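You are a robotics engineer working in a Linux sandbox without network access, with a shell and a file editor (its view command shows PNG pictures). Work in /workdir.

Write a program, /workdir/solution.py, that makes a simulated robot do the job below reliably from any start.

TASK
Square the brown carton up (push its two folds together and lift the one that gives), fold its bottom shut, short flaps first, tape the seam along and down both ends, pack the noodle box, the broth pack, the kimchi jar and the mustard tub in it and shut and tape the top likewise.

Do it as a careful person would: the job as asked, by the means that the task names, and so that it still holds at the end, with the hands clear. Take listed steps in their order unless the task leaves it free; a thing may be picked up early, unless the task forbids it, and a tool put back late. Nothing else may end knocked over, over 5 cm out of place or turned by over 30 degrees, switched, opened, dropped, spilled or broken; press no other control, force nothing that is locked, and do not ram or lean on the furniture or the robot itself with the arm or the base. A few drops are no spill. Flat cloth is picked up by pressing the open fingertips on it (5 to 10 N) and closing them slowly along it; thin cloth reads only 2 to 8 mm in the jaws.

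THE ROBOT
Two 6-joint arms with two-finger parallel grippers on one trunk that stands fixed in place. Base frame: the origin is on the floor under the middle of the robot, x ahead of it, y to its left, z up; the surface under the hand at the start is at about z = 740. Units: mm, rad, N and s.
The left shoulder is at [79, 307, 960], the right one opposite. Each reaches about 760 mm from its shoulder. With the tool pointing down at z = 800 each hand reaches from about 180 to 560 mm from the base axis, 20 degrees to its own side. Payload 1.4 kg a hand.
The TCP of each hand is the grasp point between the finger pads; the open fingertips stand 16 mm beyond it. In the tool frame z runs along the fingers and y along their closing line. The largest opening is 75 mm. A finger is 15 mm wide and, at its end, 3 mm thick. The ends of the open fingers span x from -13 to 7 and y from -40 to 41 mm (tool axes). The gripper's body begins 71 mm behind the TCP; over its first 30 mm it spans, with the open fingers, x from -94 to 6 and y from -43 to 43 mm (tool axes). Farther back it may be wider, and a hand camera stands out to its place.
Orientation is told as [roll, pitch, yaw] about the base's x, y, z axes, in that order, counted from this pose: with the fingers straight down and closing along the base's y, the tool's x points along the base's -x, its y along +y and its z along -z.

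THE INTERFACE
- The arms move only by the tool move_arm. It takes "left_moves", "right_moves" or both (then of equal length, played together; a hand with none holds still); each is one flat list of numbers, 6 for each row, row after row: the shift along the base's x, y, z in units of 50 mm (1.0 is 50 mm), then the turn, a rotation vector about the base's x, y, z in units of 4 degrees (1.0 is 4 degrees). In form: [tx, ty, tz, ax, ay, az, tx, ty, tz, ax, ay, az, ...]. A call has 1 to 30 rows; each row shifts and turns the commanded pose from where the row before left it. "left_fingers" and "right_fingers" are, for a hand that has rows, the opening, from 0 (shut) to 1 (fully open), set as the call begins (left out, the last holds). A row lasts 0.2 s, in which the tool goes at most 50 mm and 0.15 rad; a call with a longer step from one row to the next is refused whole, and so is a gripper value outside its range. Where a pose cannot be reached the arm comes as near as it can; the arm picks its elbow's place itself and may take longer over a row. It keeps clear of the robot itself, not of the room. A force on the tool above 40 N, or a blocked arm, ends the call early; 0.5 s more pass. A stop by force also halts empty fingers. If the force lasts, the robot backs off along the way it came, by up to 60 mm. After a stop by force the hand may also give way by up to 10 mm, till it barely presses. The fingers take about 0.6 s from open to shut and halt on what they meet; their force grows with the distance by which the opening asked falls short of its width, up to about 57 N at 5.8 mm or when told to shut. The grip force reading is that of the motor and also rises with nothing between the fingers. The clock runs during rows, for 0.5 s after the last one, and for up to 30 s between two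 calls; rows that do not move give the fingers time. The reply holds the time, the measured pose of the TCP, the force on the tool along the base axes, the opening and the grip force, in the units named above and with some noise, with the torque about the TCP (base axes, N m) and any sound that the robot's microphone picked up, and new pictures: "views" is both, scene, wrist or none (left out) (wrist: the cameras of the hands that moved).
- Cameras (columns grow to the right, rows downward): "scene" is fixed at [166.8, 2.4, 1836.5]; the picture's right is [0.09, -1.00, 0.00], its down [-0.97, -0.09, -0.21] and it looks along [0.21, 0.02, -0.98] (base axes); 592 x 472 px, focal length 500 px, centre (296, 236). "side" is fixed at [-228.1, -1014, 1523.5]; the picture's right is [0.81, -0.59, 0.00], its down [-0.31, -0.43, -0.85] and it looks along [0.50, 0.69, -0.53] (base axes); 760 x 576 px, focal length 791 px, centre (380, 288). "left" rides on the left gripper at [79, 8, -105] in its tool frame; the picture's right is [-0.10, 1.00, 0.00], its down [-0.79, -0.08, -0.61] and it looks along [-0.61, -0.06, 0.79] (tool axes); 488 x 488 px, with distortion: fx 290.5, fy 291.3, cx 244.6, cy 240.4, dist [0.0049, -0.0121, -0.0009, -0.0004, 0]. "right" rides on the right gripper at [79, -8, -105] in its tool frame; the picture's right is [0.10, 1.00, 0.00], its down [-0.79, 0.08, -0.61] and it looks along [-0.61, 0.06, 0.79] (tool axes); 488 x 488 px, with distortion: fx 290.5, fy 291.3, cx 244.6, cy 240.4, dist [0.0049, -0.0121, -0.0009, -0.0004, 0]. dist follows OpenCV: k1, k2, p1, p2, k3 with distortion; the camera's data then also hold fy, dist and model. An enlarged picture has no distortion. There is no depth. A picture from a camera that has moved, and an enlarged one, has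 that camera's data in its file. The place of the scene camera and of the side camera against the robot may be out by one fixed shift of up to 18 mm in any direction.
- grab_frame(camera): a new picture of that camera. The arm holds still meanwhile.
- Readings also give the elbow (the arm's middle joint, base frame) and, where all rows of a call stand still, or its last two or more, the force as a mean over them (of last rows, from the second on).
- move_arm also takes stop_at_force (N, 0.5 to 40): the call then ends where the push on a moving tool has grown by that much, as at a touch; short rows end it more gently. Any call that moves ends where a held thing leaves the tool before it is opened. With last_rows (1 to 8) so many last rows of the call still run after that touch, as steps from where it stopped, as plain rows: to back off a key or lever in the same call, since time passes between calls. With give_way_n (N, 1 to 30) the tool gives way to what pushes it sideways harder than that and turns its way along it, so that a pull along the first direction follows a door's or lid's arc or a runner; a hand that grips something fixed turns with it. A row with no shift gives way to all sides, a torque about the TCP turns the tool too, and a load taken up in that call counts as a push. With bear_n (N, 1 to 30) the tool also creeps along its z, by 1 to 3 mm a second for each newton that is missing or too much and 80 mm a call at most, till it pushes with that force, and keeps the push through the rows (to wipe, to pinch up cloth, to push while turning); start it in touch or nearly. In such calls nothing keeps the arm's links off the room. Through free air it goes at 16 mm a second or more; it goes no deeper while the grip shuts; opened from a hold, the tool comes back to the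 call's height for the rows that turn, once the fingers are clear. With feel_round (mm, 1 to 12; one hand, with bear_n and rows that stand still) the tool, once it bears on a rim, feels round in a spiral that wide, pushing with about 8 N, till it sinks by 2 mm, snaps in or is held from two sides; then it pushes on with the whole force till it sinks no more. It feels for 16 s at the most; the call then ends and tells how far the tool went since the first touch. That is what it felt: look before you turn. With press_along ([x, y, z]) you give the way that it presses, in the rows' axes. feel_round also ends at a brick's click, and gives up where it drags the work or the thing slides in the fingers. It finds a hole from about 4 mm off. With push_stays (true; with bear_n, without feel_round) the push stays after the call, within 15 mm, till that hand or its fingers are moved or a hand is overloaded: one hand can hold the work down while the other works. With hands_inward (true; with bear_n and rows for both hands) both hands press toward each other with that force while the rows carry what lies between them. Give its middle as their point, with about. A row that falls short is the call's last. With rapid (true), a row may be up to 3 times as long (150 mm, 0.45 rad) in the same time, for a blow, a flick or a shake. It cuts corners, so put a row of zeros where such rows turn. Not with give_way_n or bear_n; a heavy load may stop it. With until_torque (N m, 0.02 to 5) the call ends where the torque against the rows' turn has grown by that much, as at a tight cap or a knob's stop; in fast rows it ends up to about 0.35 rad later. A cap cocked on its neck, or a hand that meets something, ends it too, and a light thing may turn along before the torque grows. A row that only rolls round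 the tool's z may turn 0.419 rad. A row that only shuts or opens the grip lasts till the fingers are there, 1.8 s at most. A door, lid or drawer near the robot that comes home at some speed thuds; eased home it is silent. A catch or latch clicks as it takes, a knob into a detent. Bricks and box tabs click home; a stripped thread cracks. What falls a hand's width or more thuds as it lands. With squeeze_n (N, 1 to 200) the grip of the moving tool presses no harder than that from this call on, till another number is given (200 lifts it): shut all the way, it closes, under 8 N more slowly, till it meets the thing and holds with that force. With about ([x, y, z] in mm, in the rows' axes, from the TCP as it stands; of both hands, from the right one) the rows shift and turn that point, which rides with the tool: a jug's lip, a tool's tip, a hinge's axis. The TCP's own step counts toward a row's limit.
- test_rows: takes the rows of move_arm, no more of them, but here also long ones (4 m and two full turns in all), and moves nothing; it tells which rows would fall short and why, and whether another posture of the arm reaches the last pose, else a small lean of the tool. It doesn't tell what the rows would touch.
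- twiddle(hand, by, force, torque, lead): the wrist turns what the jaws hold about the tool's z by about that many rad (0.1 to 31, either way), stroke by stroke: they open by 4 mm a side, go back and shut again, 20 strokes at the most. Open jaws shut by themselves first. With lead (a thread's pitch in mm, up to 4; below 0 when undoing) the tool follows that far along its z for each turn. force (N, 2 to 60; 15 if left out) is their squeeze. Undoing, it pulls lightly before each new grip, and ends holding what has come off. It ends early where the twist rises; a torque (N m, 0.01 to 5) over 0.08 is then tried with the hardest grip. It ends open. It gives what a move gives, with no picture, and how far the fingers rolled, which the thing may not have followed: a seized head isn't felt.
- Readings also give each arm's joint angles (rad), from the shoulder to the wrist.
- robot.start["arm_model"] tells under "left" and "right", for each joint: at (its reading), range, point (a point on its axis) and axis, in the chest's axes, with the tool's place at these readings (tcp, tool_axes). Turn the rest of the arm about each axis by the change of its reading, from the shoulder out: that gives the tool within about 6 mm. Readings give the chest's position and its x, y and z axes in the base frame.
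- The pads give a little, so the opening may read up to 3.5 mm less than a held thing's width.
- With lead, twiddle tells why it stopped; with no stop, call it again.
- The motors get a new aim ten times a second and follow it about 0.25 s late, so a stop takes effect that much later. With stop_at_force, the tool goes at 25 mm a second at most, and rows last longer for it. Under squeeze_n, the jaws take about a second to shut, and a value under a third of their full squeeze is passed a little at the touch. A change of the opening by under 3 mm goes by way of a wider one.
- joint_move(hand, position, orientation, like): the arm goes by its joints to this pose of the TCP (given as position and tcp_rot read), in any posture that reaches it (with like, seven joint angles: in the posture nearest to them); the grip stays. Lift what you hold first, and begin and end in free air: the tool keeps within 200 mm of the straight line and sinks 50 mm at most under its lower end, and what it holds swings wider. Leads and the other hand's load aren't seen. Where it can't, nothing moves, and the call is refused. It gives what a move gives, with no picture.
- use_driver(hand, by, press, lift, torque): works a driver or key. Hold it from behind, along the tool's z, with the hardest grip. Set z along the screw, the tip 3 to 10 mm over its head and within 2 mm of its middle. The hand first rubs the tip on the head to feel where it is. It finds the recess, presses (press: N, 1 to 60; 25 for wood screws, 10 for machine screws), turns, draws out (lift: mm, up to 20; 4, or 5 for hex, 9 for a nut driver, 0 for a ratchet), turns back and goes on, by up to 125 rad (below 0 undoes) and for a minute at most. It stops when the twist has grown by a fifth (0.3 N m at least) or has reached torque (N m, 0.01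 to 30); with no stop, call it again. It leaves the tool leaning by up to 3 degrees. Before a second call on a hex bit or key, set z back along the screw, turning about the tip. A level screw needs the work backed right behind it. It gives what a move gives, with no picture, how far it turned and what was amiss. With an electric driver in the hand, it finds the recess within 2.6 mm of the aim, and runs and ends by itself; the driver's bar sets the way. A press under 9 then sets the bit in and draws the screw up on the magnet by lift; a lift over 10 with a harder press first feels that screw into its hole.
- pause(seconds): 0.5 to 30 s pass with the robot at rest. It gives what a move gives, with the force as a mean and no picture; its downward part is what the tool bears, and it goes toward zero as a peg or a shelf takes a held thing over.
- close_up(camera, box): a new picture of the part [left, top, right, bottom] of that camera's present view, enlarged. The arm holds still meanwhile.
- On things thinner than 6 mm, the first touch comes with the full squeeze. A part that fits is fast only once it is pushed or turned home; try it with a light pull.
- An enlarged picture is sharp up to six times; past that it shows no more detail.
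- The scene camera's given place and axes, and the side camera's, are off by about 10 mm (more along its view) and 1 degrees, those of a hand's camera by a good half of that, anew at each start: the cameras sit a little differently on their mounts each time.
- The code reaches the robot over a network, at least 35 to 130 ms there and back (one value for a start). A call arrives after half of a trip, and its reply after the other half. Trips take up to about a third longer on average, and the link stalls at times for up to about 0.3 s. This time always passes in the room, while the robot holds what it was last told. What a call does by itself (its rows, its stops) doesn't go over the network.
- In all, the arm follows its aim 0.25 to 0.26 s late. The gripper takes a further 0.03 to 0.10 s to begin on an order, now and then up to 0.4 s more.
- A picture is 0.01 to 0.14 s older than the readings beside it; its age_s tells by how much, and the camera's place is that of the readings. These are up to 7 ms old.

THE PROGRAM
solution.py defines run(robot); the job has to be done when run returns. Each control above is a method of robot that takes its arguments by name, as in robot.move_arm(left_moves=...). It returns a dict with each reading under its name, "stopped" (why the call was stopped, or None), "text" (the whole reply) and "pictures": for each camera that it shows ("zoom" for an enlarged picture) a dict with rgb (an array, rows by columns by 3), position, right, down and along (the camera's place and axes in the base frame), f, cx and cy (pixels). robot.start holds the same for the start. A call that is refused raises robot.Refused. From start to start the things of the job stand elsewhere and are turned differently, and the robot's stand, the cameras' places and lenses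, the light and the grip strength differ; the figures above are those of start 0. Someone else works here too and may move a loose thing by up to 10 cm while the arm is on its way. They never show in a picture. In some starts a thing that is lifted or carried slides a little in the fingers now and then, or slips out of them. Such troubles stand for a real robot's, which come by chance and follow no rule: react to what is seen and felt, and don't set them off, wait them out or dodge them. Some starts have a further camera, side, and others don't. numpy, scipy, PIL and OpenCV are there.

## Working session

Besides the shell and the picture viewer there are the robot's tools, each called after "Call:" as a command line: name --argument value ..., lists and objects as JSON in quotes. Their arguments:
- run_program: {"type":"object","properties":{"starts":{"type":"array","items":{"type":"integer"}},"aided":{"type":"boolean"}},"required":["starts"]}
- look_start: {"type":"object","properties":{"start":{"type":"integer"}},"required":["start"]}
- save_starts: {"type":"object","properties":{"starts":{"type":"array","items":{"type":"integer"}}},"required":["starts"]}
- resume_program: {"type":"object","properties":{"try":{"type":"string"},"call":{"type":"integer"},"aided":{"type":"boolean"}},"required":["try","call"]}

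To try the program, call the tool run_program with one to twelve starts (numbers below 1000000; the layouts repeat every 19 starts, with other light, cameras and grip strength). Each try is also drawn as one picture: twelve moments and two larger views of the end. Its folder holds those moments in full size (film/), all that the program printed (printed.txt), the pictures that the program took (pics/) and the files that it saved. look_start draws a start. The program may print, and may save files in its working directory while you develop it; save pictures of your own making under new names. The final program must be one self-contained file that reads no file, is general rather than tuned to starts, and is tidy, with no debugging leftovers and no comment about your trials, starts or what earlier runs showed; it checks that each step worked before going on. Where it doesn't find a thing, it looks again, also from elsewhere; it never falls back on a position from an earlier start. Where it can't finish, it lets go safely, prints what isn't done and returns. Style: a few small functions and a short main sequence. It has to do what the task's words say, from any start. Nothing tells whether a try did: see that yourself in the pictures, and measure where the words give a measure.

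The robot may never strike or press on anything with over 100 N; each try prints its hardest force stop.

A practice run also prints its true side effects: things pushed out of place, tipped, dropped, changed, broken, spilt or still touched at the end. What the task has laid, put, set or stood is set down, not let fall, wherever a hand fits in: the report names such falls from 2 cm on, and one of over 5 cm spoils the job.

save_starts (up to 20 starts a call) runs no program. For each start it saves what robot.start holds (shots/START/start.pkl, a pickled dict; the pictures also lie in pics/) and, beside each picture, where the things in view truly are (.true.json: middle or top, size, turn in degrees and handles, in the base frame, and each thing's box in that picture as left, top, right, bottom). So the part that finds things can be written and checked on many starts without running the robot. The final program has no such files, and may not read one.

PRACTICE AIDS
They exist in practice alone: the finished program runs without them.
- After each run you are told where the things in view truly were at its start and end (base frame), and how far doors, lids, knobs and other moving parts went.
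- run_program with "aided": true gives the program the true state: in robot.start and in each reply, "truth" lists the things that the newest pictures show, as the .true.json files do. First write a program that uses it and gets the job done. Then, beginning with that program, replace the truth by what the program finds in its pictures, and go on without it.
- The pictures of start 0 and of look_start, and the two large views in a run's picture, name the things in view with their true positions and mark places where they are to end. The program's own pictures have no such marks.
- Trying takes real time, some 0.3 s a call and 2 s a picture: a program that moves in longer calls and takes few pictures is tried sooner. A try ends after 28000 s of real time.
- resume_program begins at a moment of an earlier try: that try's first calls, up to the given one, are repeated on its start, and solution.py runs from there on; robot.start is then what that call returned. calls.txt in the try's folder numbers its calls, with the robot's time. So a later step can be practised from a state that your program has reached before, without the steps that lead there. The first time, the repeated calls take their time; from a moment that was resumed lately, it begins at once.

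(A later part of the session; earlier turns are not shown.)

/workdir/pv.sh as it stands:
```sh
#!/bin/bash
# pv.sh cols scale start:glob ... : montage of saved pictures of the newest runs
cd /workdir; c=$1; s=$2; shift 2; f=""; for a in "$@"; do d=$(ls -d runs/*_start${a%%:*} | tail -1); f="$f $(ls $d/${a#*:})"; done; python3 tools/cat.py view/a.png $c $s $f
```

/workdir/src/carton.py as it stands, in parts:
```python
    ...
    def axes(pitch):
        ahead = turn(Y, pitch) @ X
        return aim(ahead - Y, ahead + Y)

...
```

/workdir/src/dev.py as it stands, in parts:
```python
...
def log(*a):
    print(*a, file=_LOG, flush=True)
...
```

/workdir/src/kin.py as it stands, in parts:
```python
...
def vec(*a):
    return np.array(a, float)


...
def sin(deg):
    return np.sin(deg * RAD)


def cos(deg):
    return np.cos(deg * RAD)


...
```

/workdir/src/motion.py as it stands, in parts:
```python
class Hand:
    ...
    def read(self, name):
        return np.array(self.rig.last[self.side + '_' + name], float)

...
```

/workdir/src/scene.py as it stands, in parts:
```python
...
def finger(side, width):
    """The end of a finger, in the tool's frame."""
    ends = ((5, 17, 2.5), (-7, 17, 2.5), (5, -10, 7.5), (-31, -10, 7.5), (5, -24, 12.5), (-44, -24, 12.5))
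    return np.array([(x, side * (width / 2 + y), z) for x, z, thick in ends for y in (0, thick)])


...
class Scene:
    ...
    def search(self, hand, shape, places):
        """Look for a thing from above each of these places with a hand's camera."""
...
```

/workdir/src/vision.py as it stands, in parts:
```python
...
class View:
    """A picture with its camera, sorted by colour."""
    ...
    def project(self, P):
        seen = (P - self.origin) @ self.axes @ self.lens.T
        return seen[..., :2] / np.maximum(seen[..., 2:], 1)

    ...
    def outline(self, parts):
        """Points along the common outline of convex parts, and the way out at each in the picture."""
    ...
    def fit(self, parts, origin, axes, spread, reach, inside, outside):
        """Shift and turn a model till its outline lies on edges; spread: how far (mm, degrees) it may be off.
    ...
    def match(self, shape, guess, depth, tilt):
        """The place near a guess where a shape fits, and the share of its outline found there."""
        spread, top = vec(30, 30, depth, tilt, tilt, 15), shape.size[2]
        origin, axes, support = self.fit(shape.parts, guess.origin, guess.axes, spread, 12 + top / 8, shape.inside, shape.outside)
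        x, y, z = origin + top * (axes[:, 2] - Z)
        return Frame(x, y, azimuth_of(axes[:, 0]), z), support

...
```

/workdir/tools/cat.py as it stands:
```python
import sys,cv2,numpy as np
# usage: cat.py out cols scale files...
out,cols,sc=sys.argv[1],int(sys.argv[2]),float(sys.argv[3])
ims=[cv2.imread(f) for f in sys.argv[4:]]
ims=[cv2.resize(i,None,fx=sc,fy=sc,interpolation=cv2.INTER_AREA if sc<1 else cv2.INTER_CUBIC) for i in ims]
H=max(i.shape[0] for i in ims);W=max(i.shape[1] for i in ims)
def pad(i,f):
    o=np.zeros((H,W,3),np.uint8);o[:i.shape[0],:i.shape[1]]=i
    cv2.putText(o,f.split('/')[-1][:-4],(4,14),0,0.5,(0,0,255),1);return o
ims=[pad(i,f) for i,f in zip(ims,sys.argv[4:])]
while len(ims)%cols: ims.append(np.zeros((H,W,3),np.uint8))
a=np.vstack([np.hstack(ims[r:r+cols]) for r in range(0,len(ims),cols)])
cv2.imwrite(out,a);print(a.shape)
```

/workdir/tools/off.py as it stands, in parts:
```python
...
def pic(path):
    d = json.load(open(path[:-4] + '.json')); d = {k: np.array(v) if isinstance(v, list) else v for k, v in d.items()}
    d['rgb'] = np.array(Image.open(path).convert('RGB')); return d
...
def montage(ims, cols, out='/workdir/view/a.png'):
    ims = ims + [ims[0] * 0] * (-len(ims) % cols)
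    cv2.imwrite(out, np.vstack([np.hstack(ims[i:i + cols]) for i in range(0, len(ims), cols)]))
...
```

```bash
cd /workdir; grep -ho "pick_up [lr] .*mount.*" runs/06[78]_*/log.txt | sed 's/(.*->//' | awk '{print}' | cut -c9- | sort | awk '{printf "%s; ", $0} END {print ""}' | sed 's/ pack//g; s/ jar//g; s/ tub//g; s/ box//g; s/mount//g; s/\.[0-9][0-9] / /g' | cut -c1-3500; ls runs/068_start19/pics | head -20 | tr '\n' ' '
```

```text
l broth  730 w39.8 [4 1 8]; l broth  730 w39.8 [4 1 8]; l broth  730 w40.3 [-4  1 16]; l broth  730 w40.3 [-5  1 16]; l broth  730 w55.9 [-2 -2 15]; l broth  730 w55.9 [-2 -2 15]; l broth  730 w56.2 [-1 -2  7]; l broth  730 w39.9 [ 3 -0 10]; l broth  730 w39.9 [ 3 -0 10]; l broth  731 w40.0 [-7 -4  5]; l broth  731 w55.9 [-6 -4  4]; l broth  732 w40.3 [ 4 -1  0]; l broth  732 w40.3 [ 3 -1 -1]; l broth  733 w56.1 [ 4 -3  5]; l broth  733 w39.9 [-2 -1 13]; l broth  742 w56.0 [0 2 3]; l kimchi  730 w53.1 [-5  2 19]; l kimchi  734 w53.1 [ 3 -1  3]; l kimchi  734 w53.0 [-1 -2  5]; l kimchi  734 w52.9 [-8 -5  7]; l kimchi  734 w53.2 [ 2 -0  7]; l kimchi  735 w53.1 [-7 -5  6]; l kimchi  735 w52.9 [-1 -1 12]; l kimchi  736 w53.1 [-4  4  8]; l kimchi  736 w53.1 [ 1  2 -0]; l kimchi  736 w53.1 [-2 -1 13]; l kimchi  737 w52.5 [4 1 2]; l kimchi  737 w53.1 [ 2  2 -1]; l kimchi  738 w53.1 [ 5 -3  5]; l kimchi  738 w52.9 [-3  4  7]; l kimchi  738 w53.1 [-2 -1 11]; l kimchi  739 w52.9 [5 1 4]; l kimchi  739 w53.0 [6 1 4]; l kimchi  742 w52.8 [ 4  1 -0]; l mustard  730 w43.8 [ 5 -2 25]; l mustard  730 w44.6 [-4  3 17]; l mustard  731 w44.9 [-4  3 16]; l mustard  732 w45.2 [-4  3 16]; l mustard  732 w44.9 [ 5 -3  7]; l mustard  733 w45.1 [-7 -4  4]; l mustard  733 w44.9 [ 5 -2  6]; l mustard  733 w45.3 [-7 -4  4]; l mustard  736 w43.8 [1 3 4]; l mustard  737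 w43.8 [-0  2  1]; l mustard  741 w45.2 [2 2 1]; l noodle  730 w47.9 [-5  2 18]; l noodle  731 w48.3 [2 0 9]; l noodle  732 w48.7 [-3  4  8]; l noodle  732 w48.3 [3 0 9]; l noodle  732 w48.7 [-3  4  7]; l noodle  734 w47.9 [5 1 5]; l noodle  734 w47.9 [ 4 -0  1]; l noodle  734 w47.9 [ 4 -0  1]; l noodle  734 w47.9 [ 6 -3  4]; l noodle  735 w47.9 [ 5 -3  5]; l noodle  738 w48.2 [ 1 -3  3]; l noodle  738 w48.4 [ 1  2 -1]; l noodle  738 w48.2 [ 1 -3  3]; l noodle  738 w48.7 [ 1  2 -1]; l noodle  739 w48.7 [ 2  2 -0]; r broth  730 w56.0 [-4 -2 15]; r broth  731 w56.1 [-4 -4 10]; r broth  735 w56.3 [-0 -6 -2]; r broth  736 w56.1 [-8 -0 17]; r kimchi  735 w53.1 [-1 -4  9]; r kimchi  735 w53.2 [-4 -0 14]; r kimchi  737 w53.1 [-8  0 17]; r kimchi  743 w53.1 [-1 -4 -1]; r mustard  734 w45.1 [-4 -0 13]; r mustard  734 w44.9 [-1 -4  9]; r mustard  735 w44.6 [-7  0 17]; r mustard  741 w44.9 [-0 -6 -3]; r noodle  732 w48.1 [-4 -5  6]; r noodle  733 w48.0 [-4 -3 13]; r noodle  733 w47.9 [-15   6  23]; r noodle  734 w48.7 [-2 -0 11]; r noodle  735 w48.2 [-8 -0 17]; r noodle  735 w48.2 [-1 -4  9]; 
000_left.json 000_left.png 000_right.json 000_right.png 000_scene.json 000_scene.png 000_side.json 000_side.png 002_scene.json 002_scene.png 006_scene.json 006_scene.png 010_scene.json 010_scene.png 012_right.json 012_right.png 017_scene.json 017_scene.png 020_left.json 020_left.png 
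```

```bash
cd /workdir; cat > /tmp/t2.py <<'E'
exec(open('/workdir/tools/off.py').read())
import collections
ims=[]; M=[]
for run in sorted(glob.glob('runs/068_start*'))+sorted(glob.glob('runs/067_start*'))[:0]:
  for side in ('left','right'):
    d=pic(run+'/pics/000_%s.png'%side) if False else None
    P=sorted(glob.glob(run+'/pics/*_%s.png'%side))[1:]
    if not P: continue
    d=pic(P[min(1,len(P)-1)]); v=View(d); v.rgb=cv2.undistort(d['rgb'], v.lens, np.array(d['dist'], float))
    sg=1 if side=='left' else -1
    C=np.column_stack([(-.1*sg,1,0),(-.79,-.08*sg,-.61),(-.61,-.06*sg,.79)]); U,_,Vt=np.linalg.svd(C); C=U@Vt
    R=v.axes@C.T; p=v.origin-R@vec(79,8*sg,-105)
    F=[finger(s,75) for s in (-1,1)]
    seen,_,sup=v.fit(F,p,R,vec(12,12,12,.01,.01,.01),14,'dark','light')
    m=(p-seen)@R; M.append(m); print(run[-2:],side[0],m,m@C,'%.2f'%sup)
    if len(ims)<3 and run[-2:] in('19','31','24') and side=='left':
        im=cv2.resize(v.rgb[...,::-1],None,fx=2,fy=2)
        for u in v.project(v.outline([seen+f@R.T for f in F])[0]): cv2.circle(im,(int(u[0]*2+1),int(u[1]*2+1)),1,(255,0,255),-1)
        ims.append(im[380:976,200:800])
montage(ims,3); print(np.mean(M,0),np.std(M,0))
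E
python3 /tmp/t2.py
```

```text
19 l [-1.9 -1.2 12.2] [-1.  -5.9 10.8] 0.68
19 r [-3.5 -2.2 12.4] [-2.6 -5.  11.8] 0.65
20 l [-6.  -4.6  3.6] [-4.   2.9  6.8] 0.67
20 r [-7.1 -2.6 14. ] [-3.3 -3.1 15.2] 0.54
21 l [ 2.6 -0.3  9.8] [-0.6 -8.   6.2] 0.65
21 r [-15.6   6.   20.5] [ 4.5  0.3 26.1] 0.67
22 l [ 1.6 -3.   2. ] [-3.2 -2.2  0.8] 0.67
22 r [4.4 0.1 4.5] [ 0.5 -6.2  0.9] 0.66
24 l [-5.   1.3 15.4] [ 1.8 -5.6 15.1] 0.68
24 r [-7.6 -0.7 19.4] [-1.4 -5.9 19.9] 0.56
27 r [ 4.6 -5.2 -1.4] [-4.7 -3.2 -4.3] 0.67
28 l [4.6 0.8 7.3] [ 0.4 -8.1  2.9] 0.62
28 r [-2.1  0.1  9.9] [-0.1 -4.4  9.1] 0.66
30 l [ 3.5 -0.1  0.7] [-0.4 -3.2 -1.6] 0.65
30 r [ 1.3  1.3 12. ] [ 1.4 -8.3  8.8] 0.66
31 l [1.9 2.6 1.1] [ 2.4 -2.4 -0.5] 0.66
31 r [-1.  -6.2 -1.9] [-6.3  1.5 -1.3] 0.60
36 l [-3.2  4.4  6.9] [ 4.7 -2.1  7.1] 0.68
36 r [ 1.3 -0.2  6.2] [-0.  -4.9  4.1] 0.66
[-1.4 -0.5  8.1] [5.1 3.  6.5]
```

View /workdir/view/a.png

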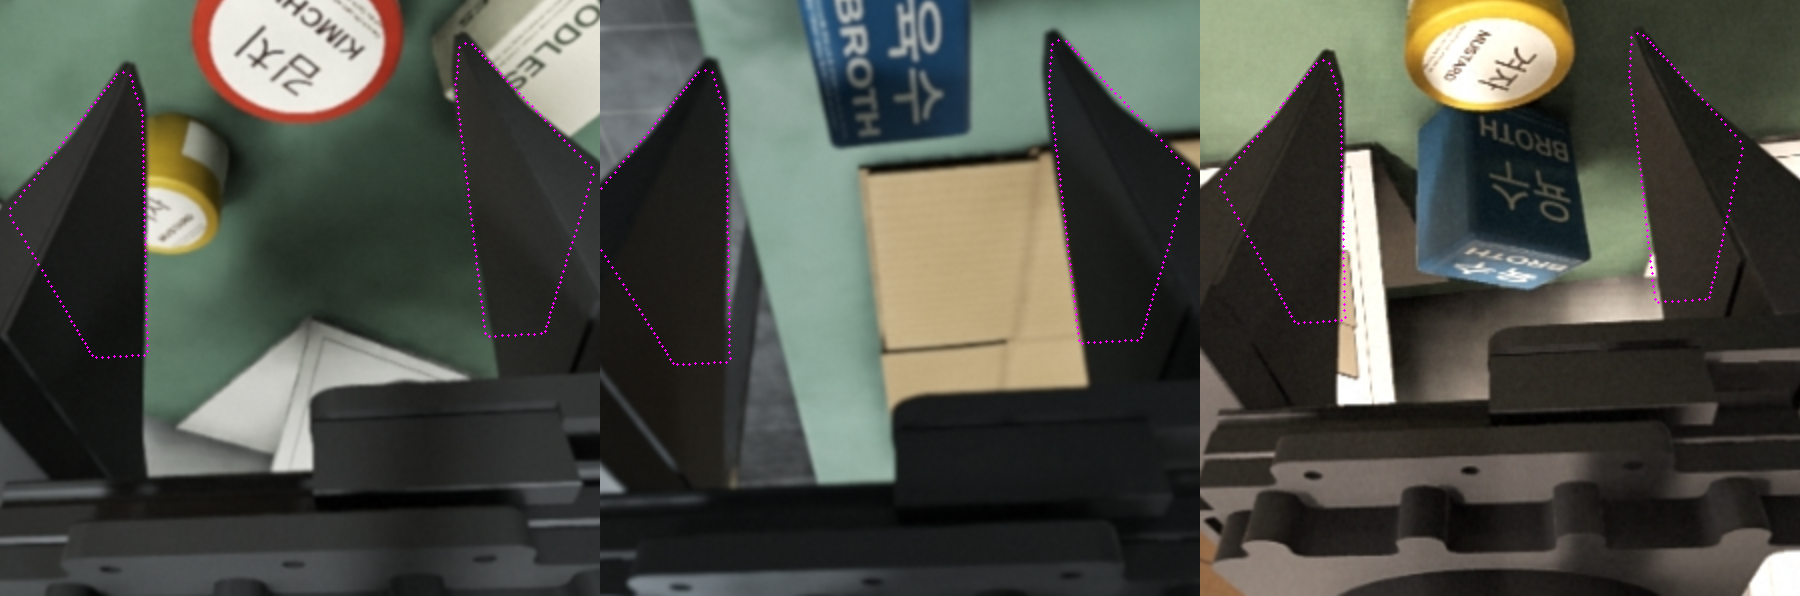

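```bash
cd /workdir; grep -E "^ *[0-9]+#(28[4-9]|29[0-9]|30[0-4]) " runs/068_start31/moves.txt | cut -c1-150; grep -E "broth" runs/067_start23/log.txt | cut -c1-150 | head -8; ./pv.sh 4 0.55 '31:s*bro*.jpg'; ls runs/068_start31/*bro*
```

```text
613#284 pick_up l tip[627  79 833] F[ 0 -0  1] w74  
614#286 pick_up l tip[656  65 812] F[-2  1 -1] w74  
616#288 pick_up l tip[673  54 785] F[-4  2 -0] w74  
619#289 grip l tip[673  53 788] F[2 0 3] w57  
620#290 shift l tip[672  52 787] F[-5  2  2] w57 stopped in row 3 (left hand): TOUCH; the comm 
622#291 grip l tip[673  53 788] F[-2  1  1] w69  
623#292 shift l tip[645  67 823] F[ 3 -1  0] w69  
624#293 back_off l tip[644  66 990] F[-1  1 -1] w69  
626#294 grip r tip[ 457 -139  965] F[-0  0 -0] w70  
628#295 shift r tip[ 452 -141 1015] F[-2 -0 -1] w70 SLACK-0.12  
628#296 back_off r tip[ 452 -141 1015] F[-1  0 -0] w70  
634#297 look l tip[ 181  535 1007] F[-1  0  0] w69 | r tip[ 180 -534 1006] F[ 0 -1  1] w70  BOX[ 515 -143  797   89] rW=88
642#299 pick_up l tip[634  88 831] F[ 0 -0  1] w75  BOX[ 515 -143  797   89] lW=88
645#301 pick_up l tip[648 134 817] F[-5  2  7] w75  
646#303 pick_up l tip[663 139 780] F[-3  0  0] w75  
650#304 grip l tip[660 138 778] F[-2  1  1] w56  
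515#239 plan_move broth pack -> ((9.00,[ 0  0 37],R),F(410,30,740|-79)) 
522#241   wrist broth pa F(635,7,731|-79) true ([626.0, 5.0, 772.0], 102.0, 0)
524#243   wrist broth pa F(636,7,732|-79) true ([626.0, 5.0, 772.0], 102.0, 0)
528#245 pick_up l broth pack (9.00,[ 0  0 37],R) 875 FAILED Failed the fingers missed the broth pack
528#245 pack broth pack FAILED Failed the fingers missed the broth pack
544#254 plan_move broth pack -> ((4.00,[ 0  0 37],R),F(410,45,740|-86)) 
551#256   wrist broth pa F(635,7,730|-86) true ([623.0, 5.0, 772.0], 97.0, 0)
553#258   wrist broth pa F(637,9,733|-85) true ([623.0, 5.0, 772.0], 97.0, 0)
(806, 1612, 3)
runs/068_start31/s33_bro.jpg
runs/068_start31/s34_bro.jpg
runs/068_start31/s35_bro.jpg
runs/068_start31/s36_bro.jpg
runs/068_start31/s37_bro.jpg
runs/068_start31/s38_bro.jpg
runs/068_start31/s39_bro.jpg
```

View /workdir/view/a.png

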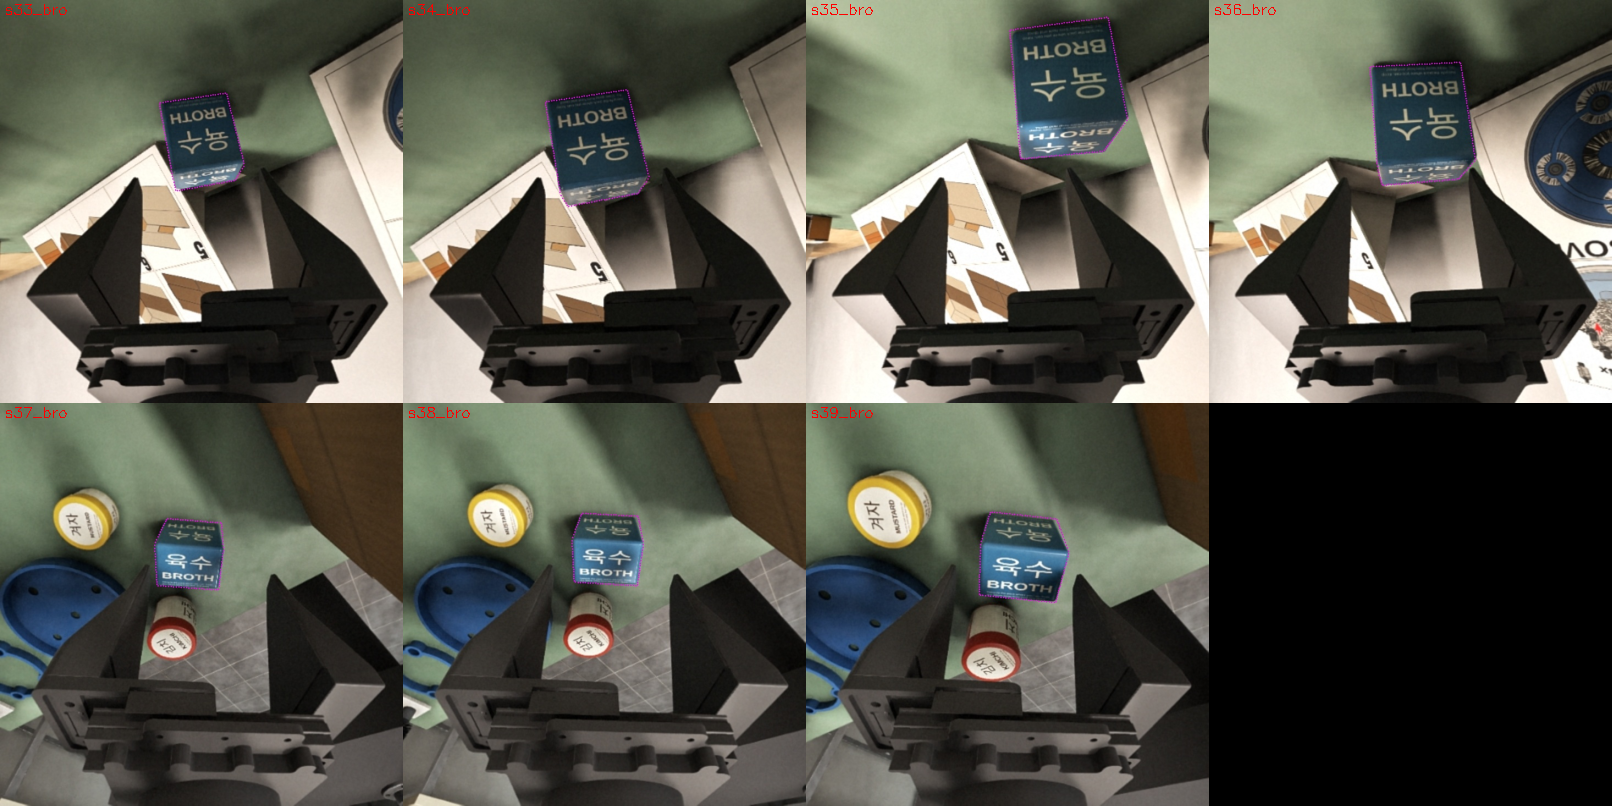

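```bash
cd /workdir; cat > /tmp/t3.py <<'E'
import re,glob,numpy as np
for d in sorted(glob.glob('runs/06[678]_start*')):
    L=open(d+'/log.txt').read().split('\n'); M={int(m[1]):l for l in open(d+'/moves.txt') for m in [re.match(r' *\d+#(\d+)',l)] if m}
    def tip(n):
        m=re.search(r'r tip\[(.*?)\]',M[n]); return np.array(m[1].split(),float)
    rows=[]
    for i,l in enumerate(L):
        if 'line_up' in l and 'FAILED' not in l:
            x,y,z,az=map(float,re.findall(r'F\((-?\d+),(-?\d+),(\d+)\|(-?\d+)',l)[0]); u=np.array([np.cos(np.radians(az)),np.sin(np.radians(az)),0]); o=np.array([x,y,z]); w=np.array([-u[1],u[0],0])
            s='%s az%d '%(d[5:],az)
            for k in L[i+1:i+12]:
                if 'tape 1' in k or 'line_up' in k: break
                n=int(re.match(r' *\d+#(\d+)',k)[1]) if re.match(r' *\d+#(\d+)',k) else 0
                m=re.search(r'bear.*-> \[(.*?)\]',k)
                if m:
                    p=np.array(m[1].split(),float)-o; s+='(%.0f,%.0f,%.0f) '%(p@u,p@w,p[2]); last=n
                    if abs(p@u)>100 and p[2]<-10:
                        try: s+='firm%+.0f '%((tip(n+2)-tip(n))@u)
                        except: pass
                m=re.search(r'(up_first_end|along_top|down_last_end).*-> (\d+)',k)
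                if m: s+='r'+m[2]+' '
            print(s)
E
python3 /tmp/t3.py
```

```text
066_start6 az143 (-106,-1,-52) firm+8 r3 (-86,-1,14) r2 r6 r3 (141,-0,-29) firm-1 r3 
066_start6 az142 (-108,-2,-53) firm+8 r3 (-86,-1,12) r1 r6 r3 (142,-1,-32) firm-1 r3 
067_start19 az139 (-136,-3,-51) firm+4 r3 (-119,-6,22) r1 r6 r0 (100,4,-27) firm-5 r0 
067_start23 az143 (-122,2,-53) firm+14 r3 (-103,2,17) r1 r7 r3 (131,-4,-21) firm+3 r3 
067_start23 az139 (-123,-1,-53) firm+15 r3 (-106,0,15) r1 r6 r3 (130,-3,-25) firm+2 r3 
068_start19 az139 (-140,-2,-52) firm+2 r3 (-124,-8,21) r1 r7 r2 (106,-0,-5) r3 
068_start19 az134 (-142,-0,-51) firm+2 r4 (-126,-4,18) r1 r7 r2 (115,-6,-15) firm+6 r4 
068_start20 az140 (-118,2,-54) firm+7 r2 (-114,5,15) r0 
068_start21 az143 (-116,1,-54) firm+5 r2 (-94,2,7) r1 r8 r2 (122,-1,-40) firm-4 r2 
068_start24 az146 (-123,-2,-51) firm+16 r3 (-103,-2,19) r1 r7 r2 (134,-6,-19) firm+5 r3 
068_start24 az141 (-127,-2,-55) firm+11 r4 (-110,-3,17) r1 r6 r3 (134,-8,-23) firm+8 r3 
068_start28 az139 (-113,3,-54) firm+6 r3 (-95,4,2) r1 r7 r2 (119,-1,-48) firm-6 r2 
068_start31 az137 (-126,3,-54) firm+13 r3 (-108,-3,19) r1 r7 r3 (126,11,-40) firm-7 r2 
068_start31 az132 (-125,2,-55) firm+14 r4 (-107,-3,16) r1 r7 r0 
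```

```bash
cd /workdir; ls runs/068_start24/film/ | tr '\n' ' '; grep -h "heard" runs/068_start*/moves.txt | grep -o "heard: [a-z, ]*" | sort | uniq -c; python3 - <<'E'
import cv2,glob
ims=[]
for n in (19,24,28):
    f=sorted(glob.glob('/workdir/runs/068_start%d/film/*'%n)); print(f[-3:])
E
```

```text
00_0s.png 01_64s.png 02_100s.png 03_172s.png 04_231s.png 05_345s.png 06_388s.png 07_531s.png 08_641s.png 09_826s.png 10_915s.png 11_1016s.png     135 heard: rip 
      9 heard: snap 
      6 heard: snap, rip 
['/workdir/runs/068_start19/film/09_718s.png', '/workdir/runs/068_start19/film/10_790s.png', '/workdir/runs/068_start19/film/11_939s.png']
['/workdir/runs/068_start24/film/09_826s.png', '/workdir/runs/068_start24/film/10_915s.png', '/workdir/runs/068_start24/film/11_1016s.png']
['/workdir/runs/068_start28/film/09_478s.png', '/workdir/runs/068_start28/film/10_541s.png', '/workdir/runs/068_start28/film/11_567s.png']
```

View /workdir/runs/068_start24/film.png

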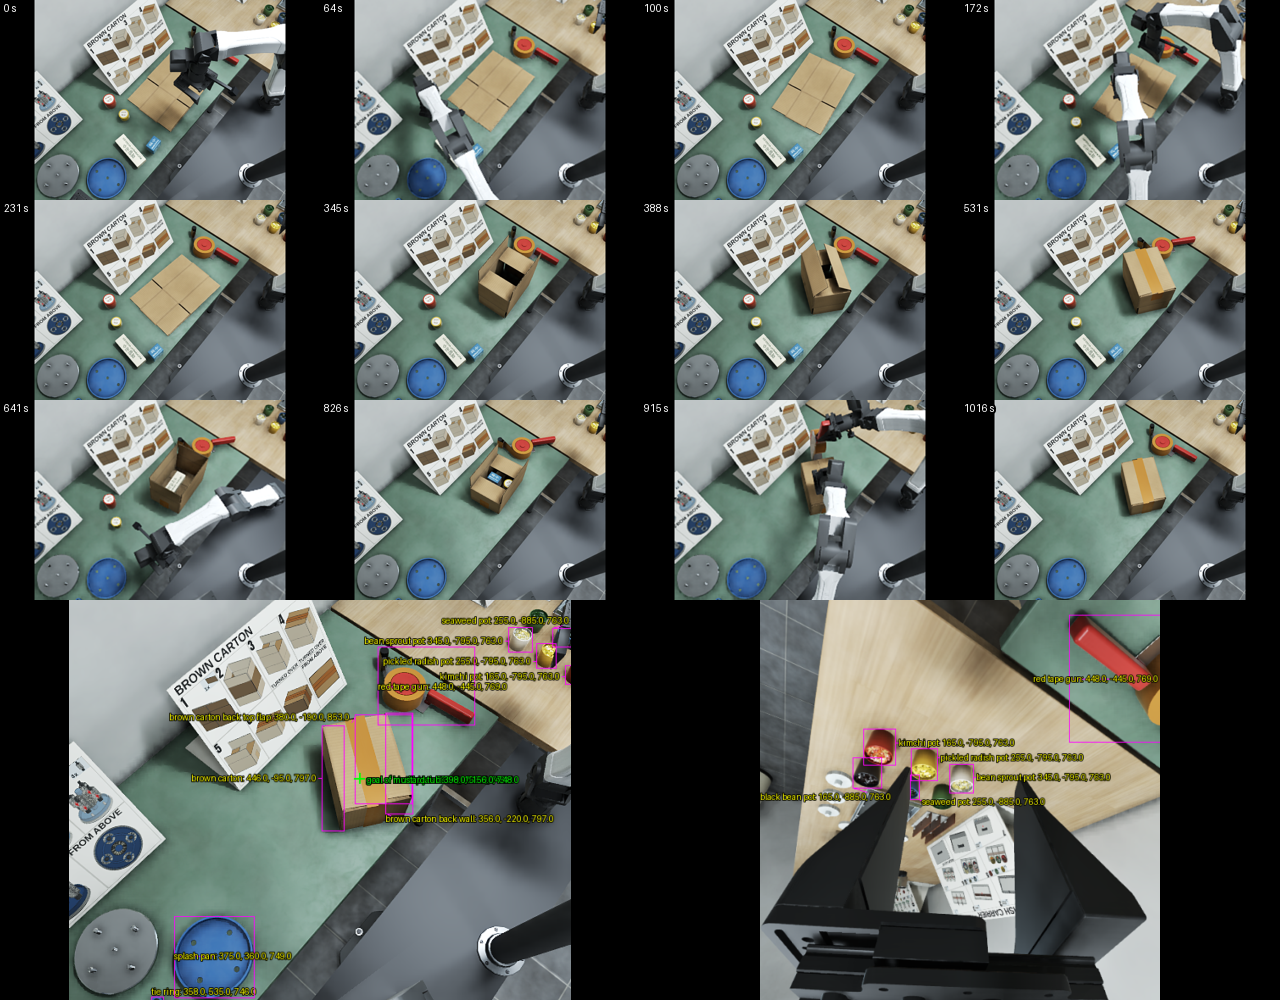

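```bash
cd /workdir; cp -r src old/src_068; cat > /tmp/t4.py <<'E'
# dataset of scene pictures with the carton's expected state
exec(open('/workdir/tools/off.py').read())
rows=[]
for run in sorted(glob.glob('runs/06[678]_start*')):
    grabs=[int(l.split()[0]) for l in open(run+'/calls.txt') if 'grab_frame' in l]
    pics=[p for p in sorted(glob.glob(run+'/pics/*.png')) if not os.path.basename(p).startswith('000')]
    if len(grabs)!=len(pics): print(run,len(grabs),len(pics)); continue
    byc=dict(zip(grabs,pics)); step=0; k=0
    for l in open(run+'/log.txt'):
        m=re.search(r'SAVED step (\d+)',l)
        if m: step=int(m[1]); k=0
        m=re.match(r' *\d+#(\d+) find_carton F\((-?\d+),(-?\d+),\d+\|(-?\d+)\)(.*)',l)
        if m: rows.append((run,byc[int(m[1])],step,k,tuple(map(float,m.groups()[1:4])),m[5].strip())); k+=1
        m=re.match(r' *\d+#(\d+) find_limits',l)
        if m: rows.append((run,byc[int(m[1])],-1,0,None,''))
pickle.dump(rows,open('/tmp/rows.pkl','wb')); print(len(rows))
import collections; print(collections.Counter(r[2] for r in rows))
E
python3 /tmp/t4.py
```

```text
259
Counter({0: 143, -1: 24, 2: 22, 11: 15, 1: 13, 3: 11, 5: 8, 4: 7, 6: 7, 12: 5, 13: 4})
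```

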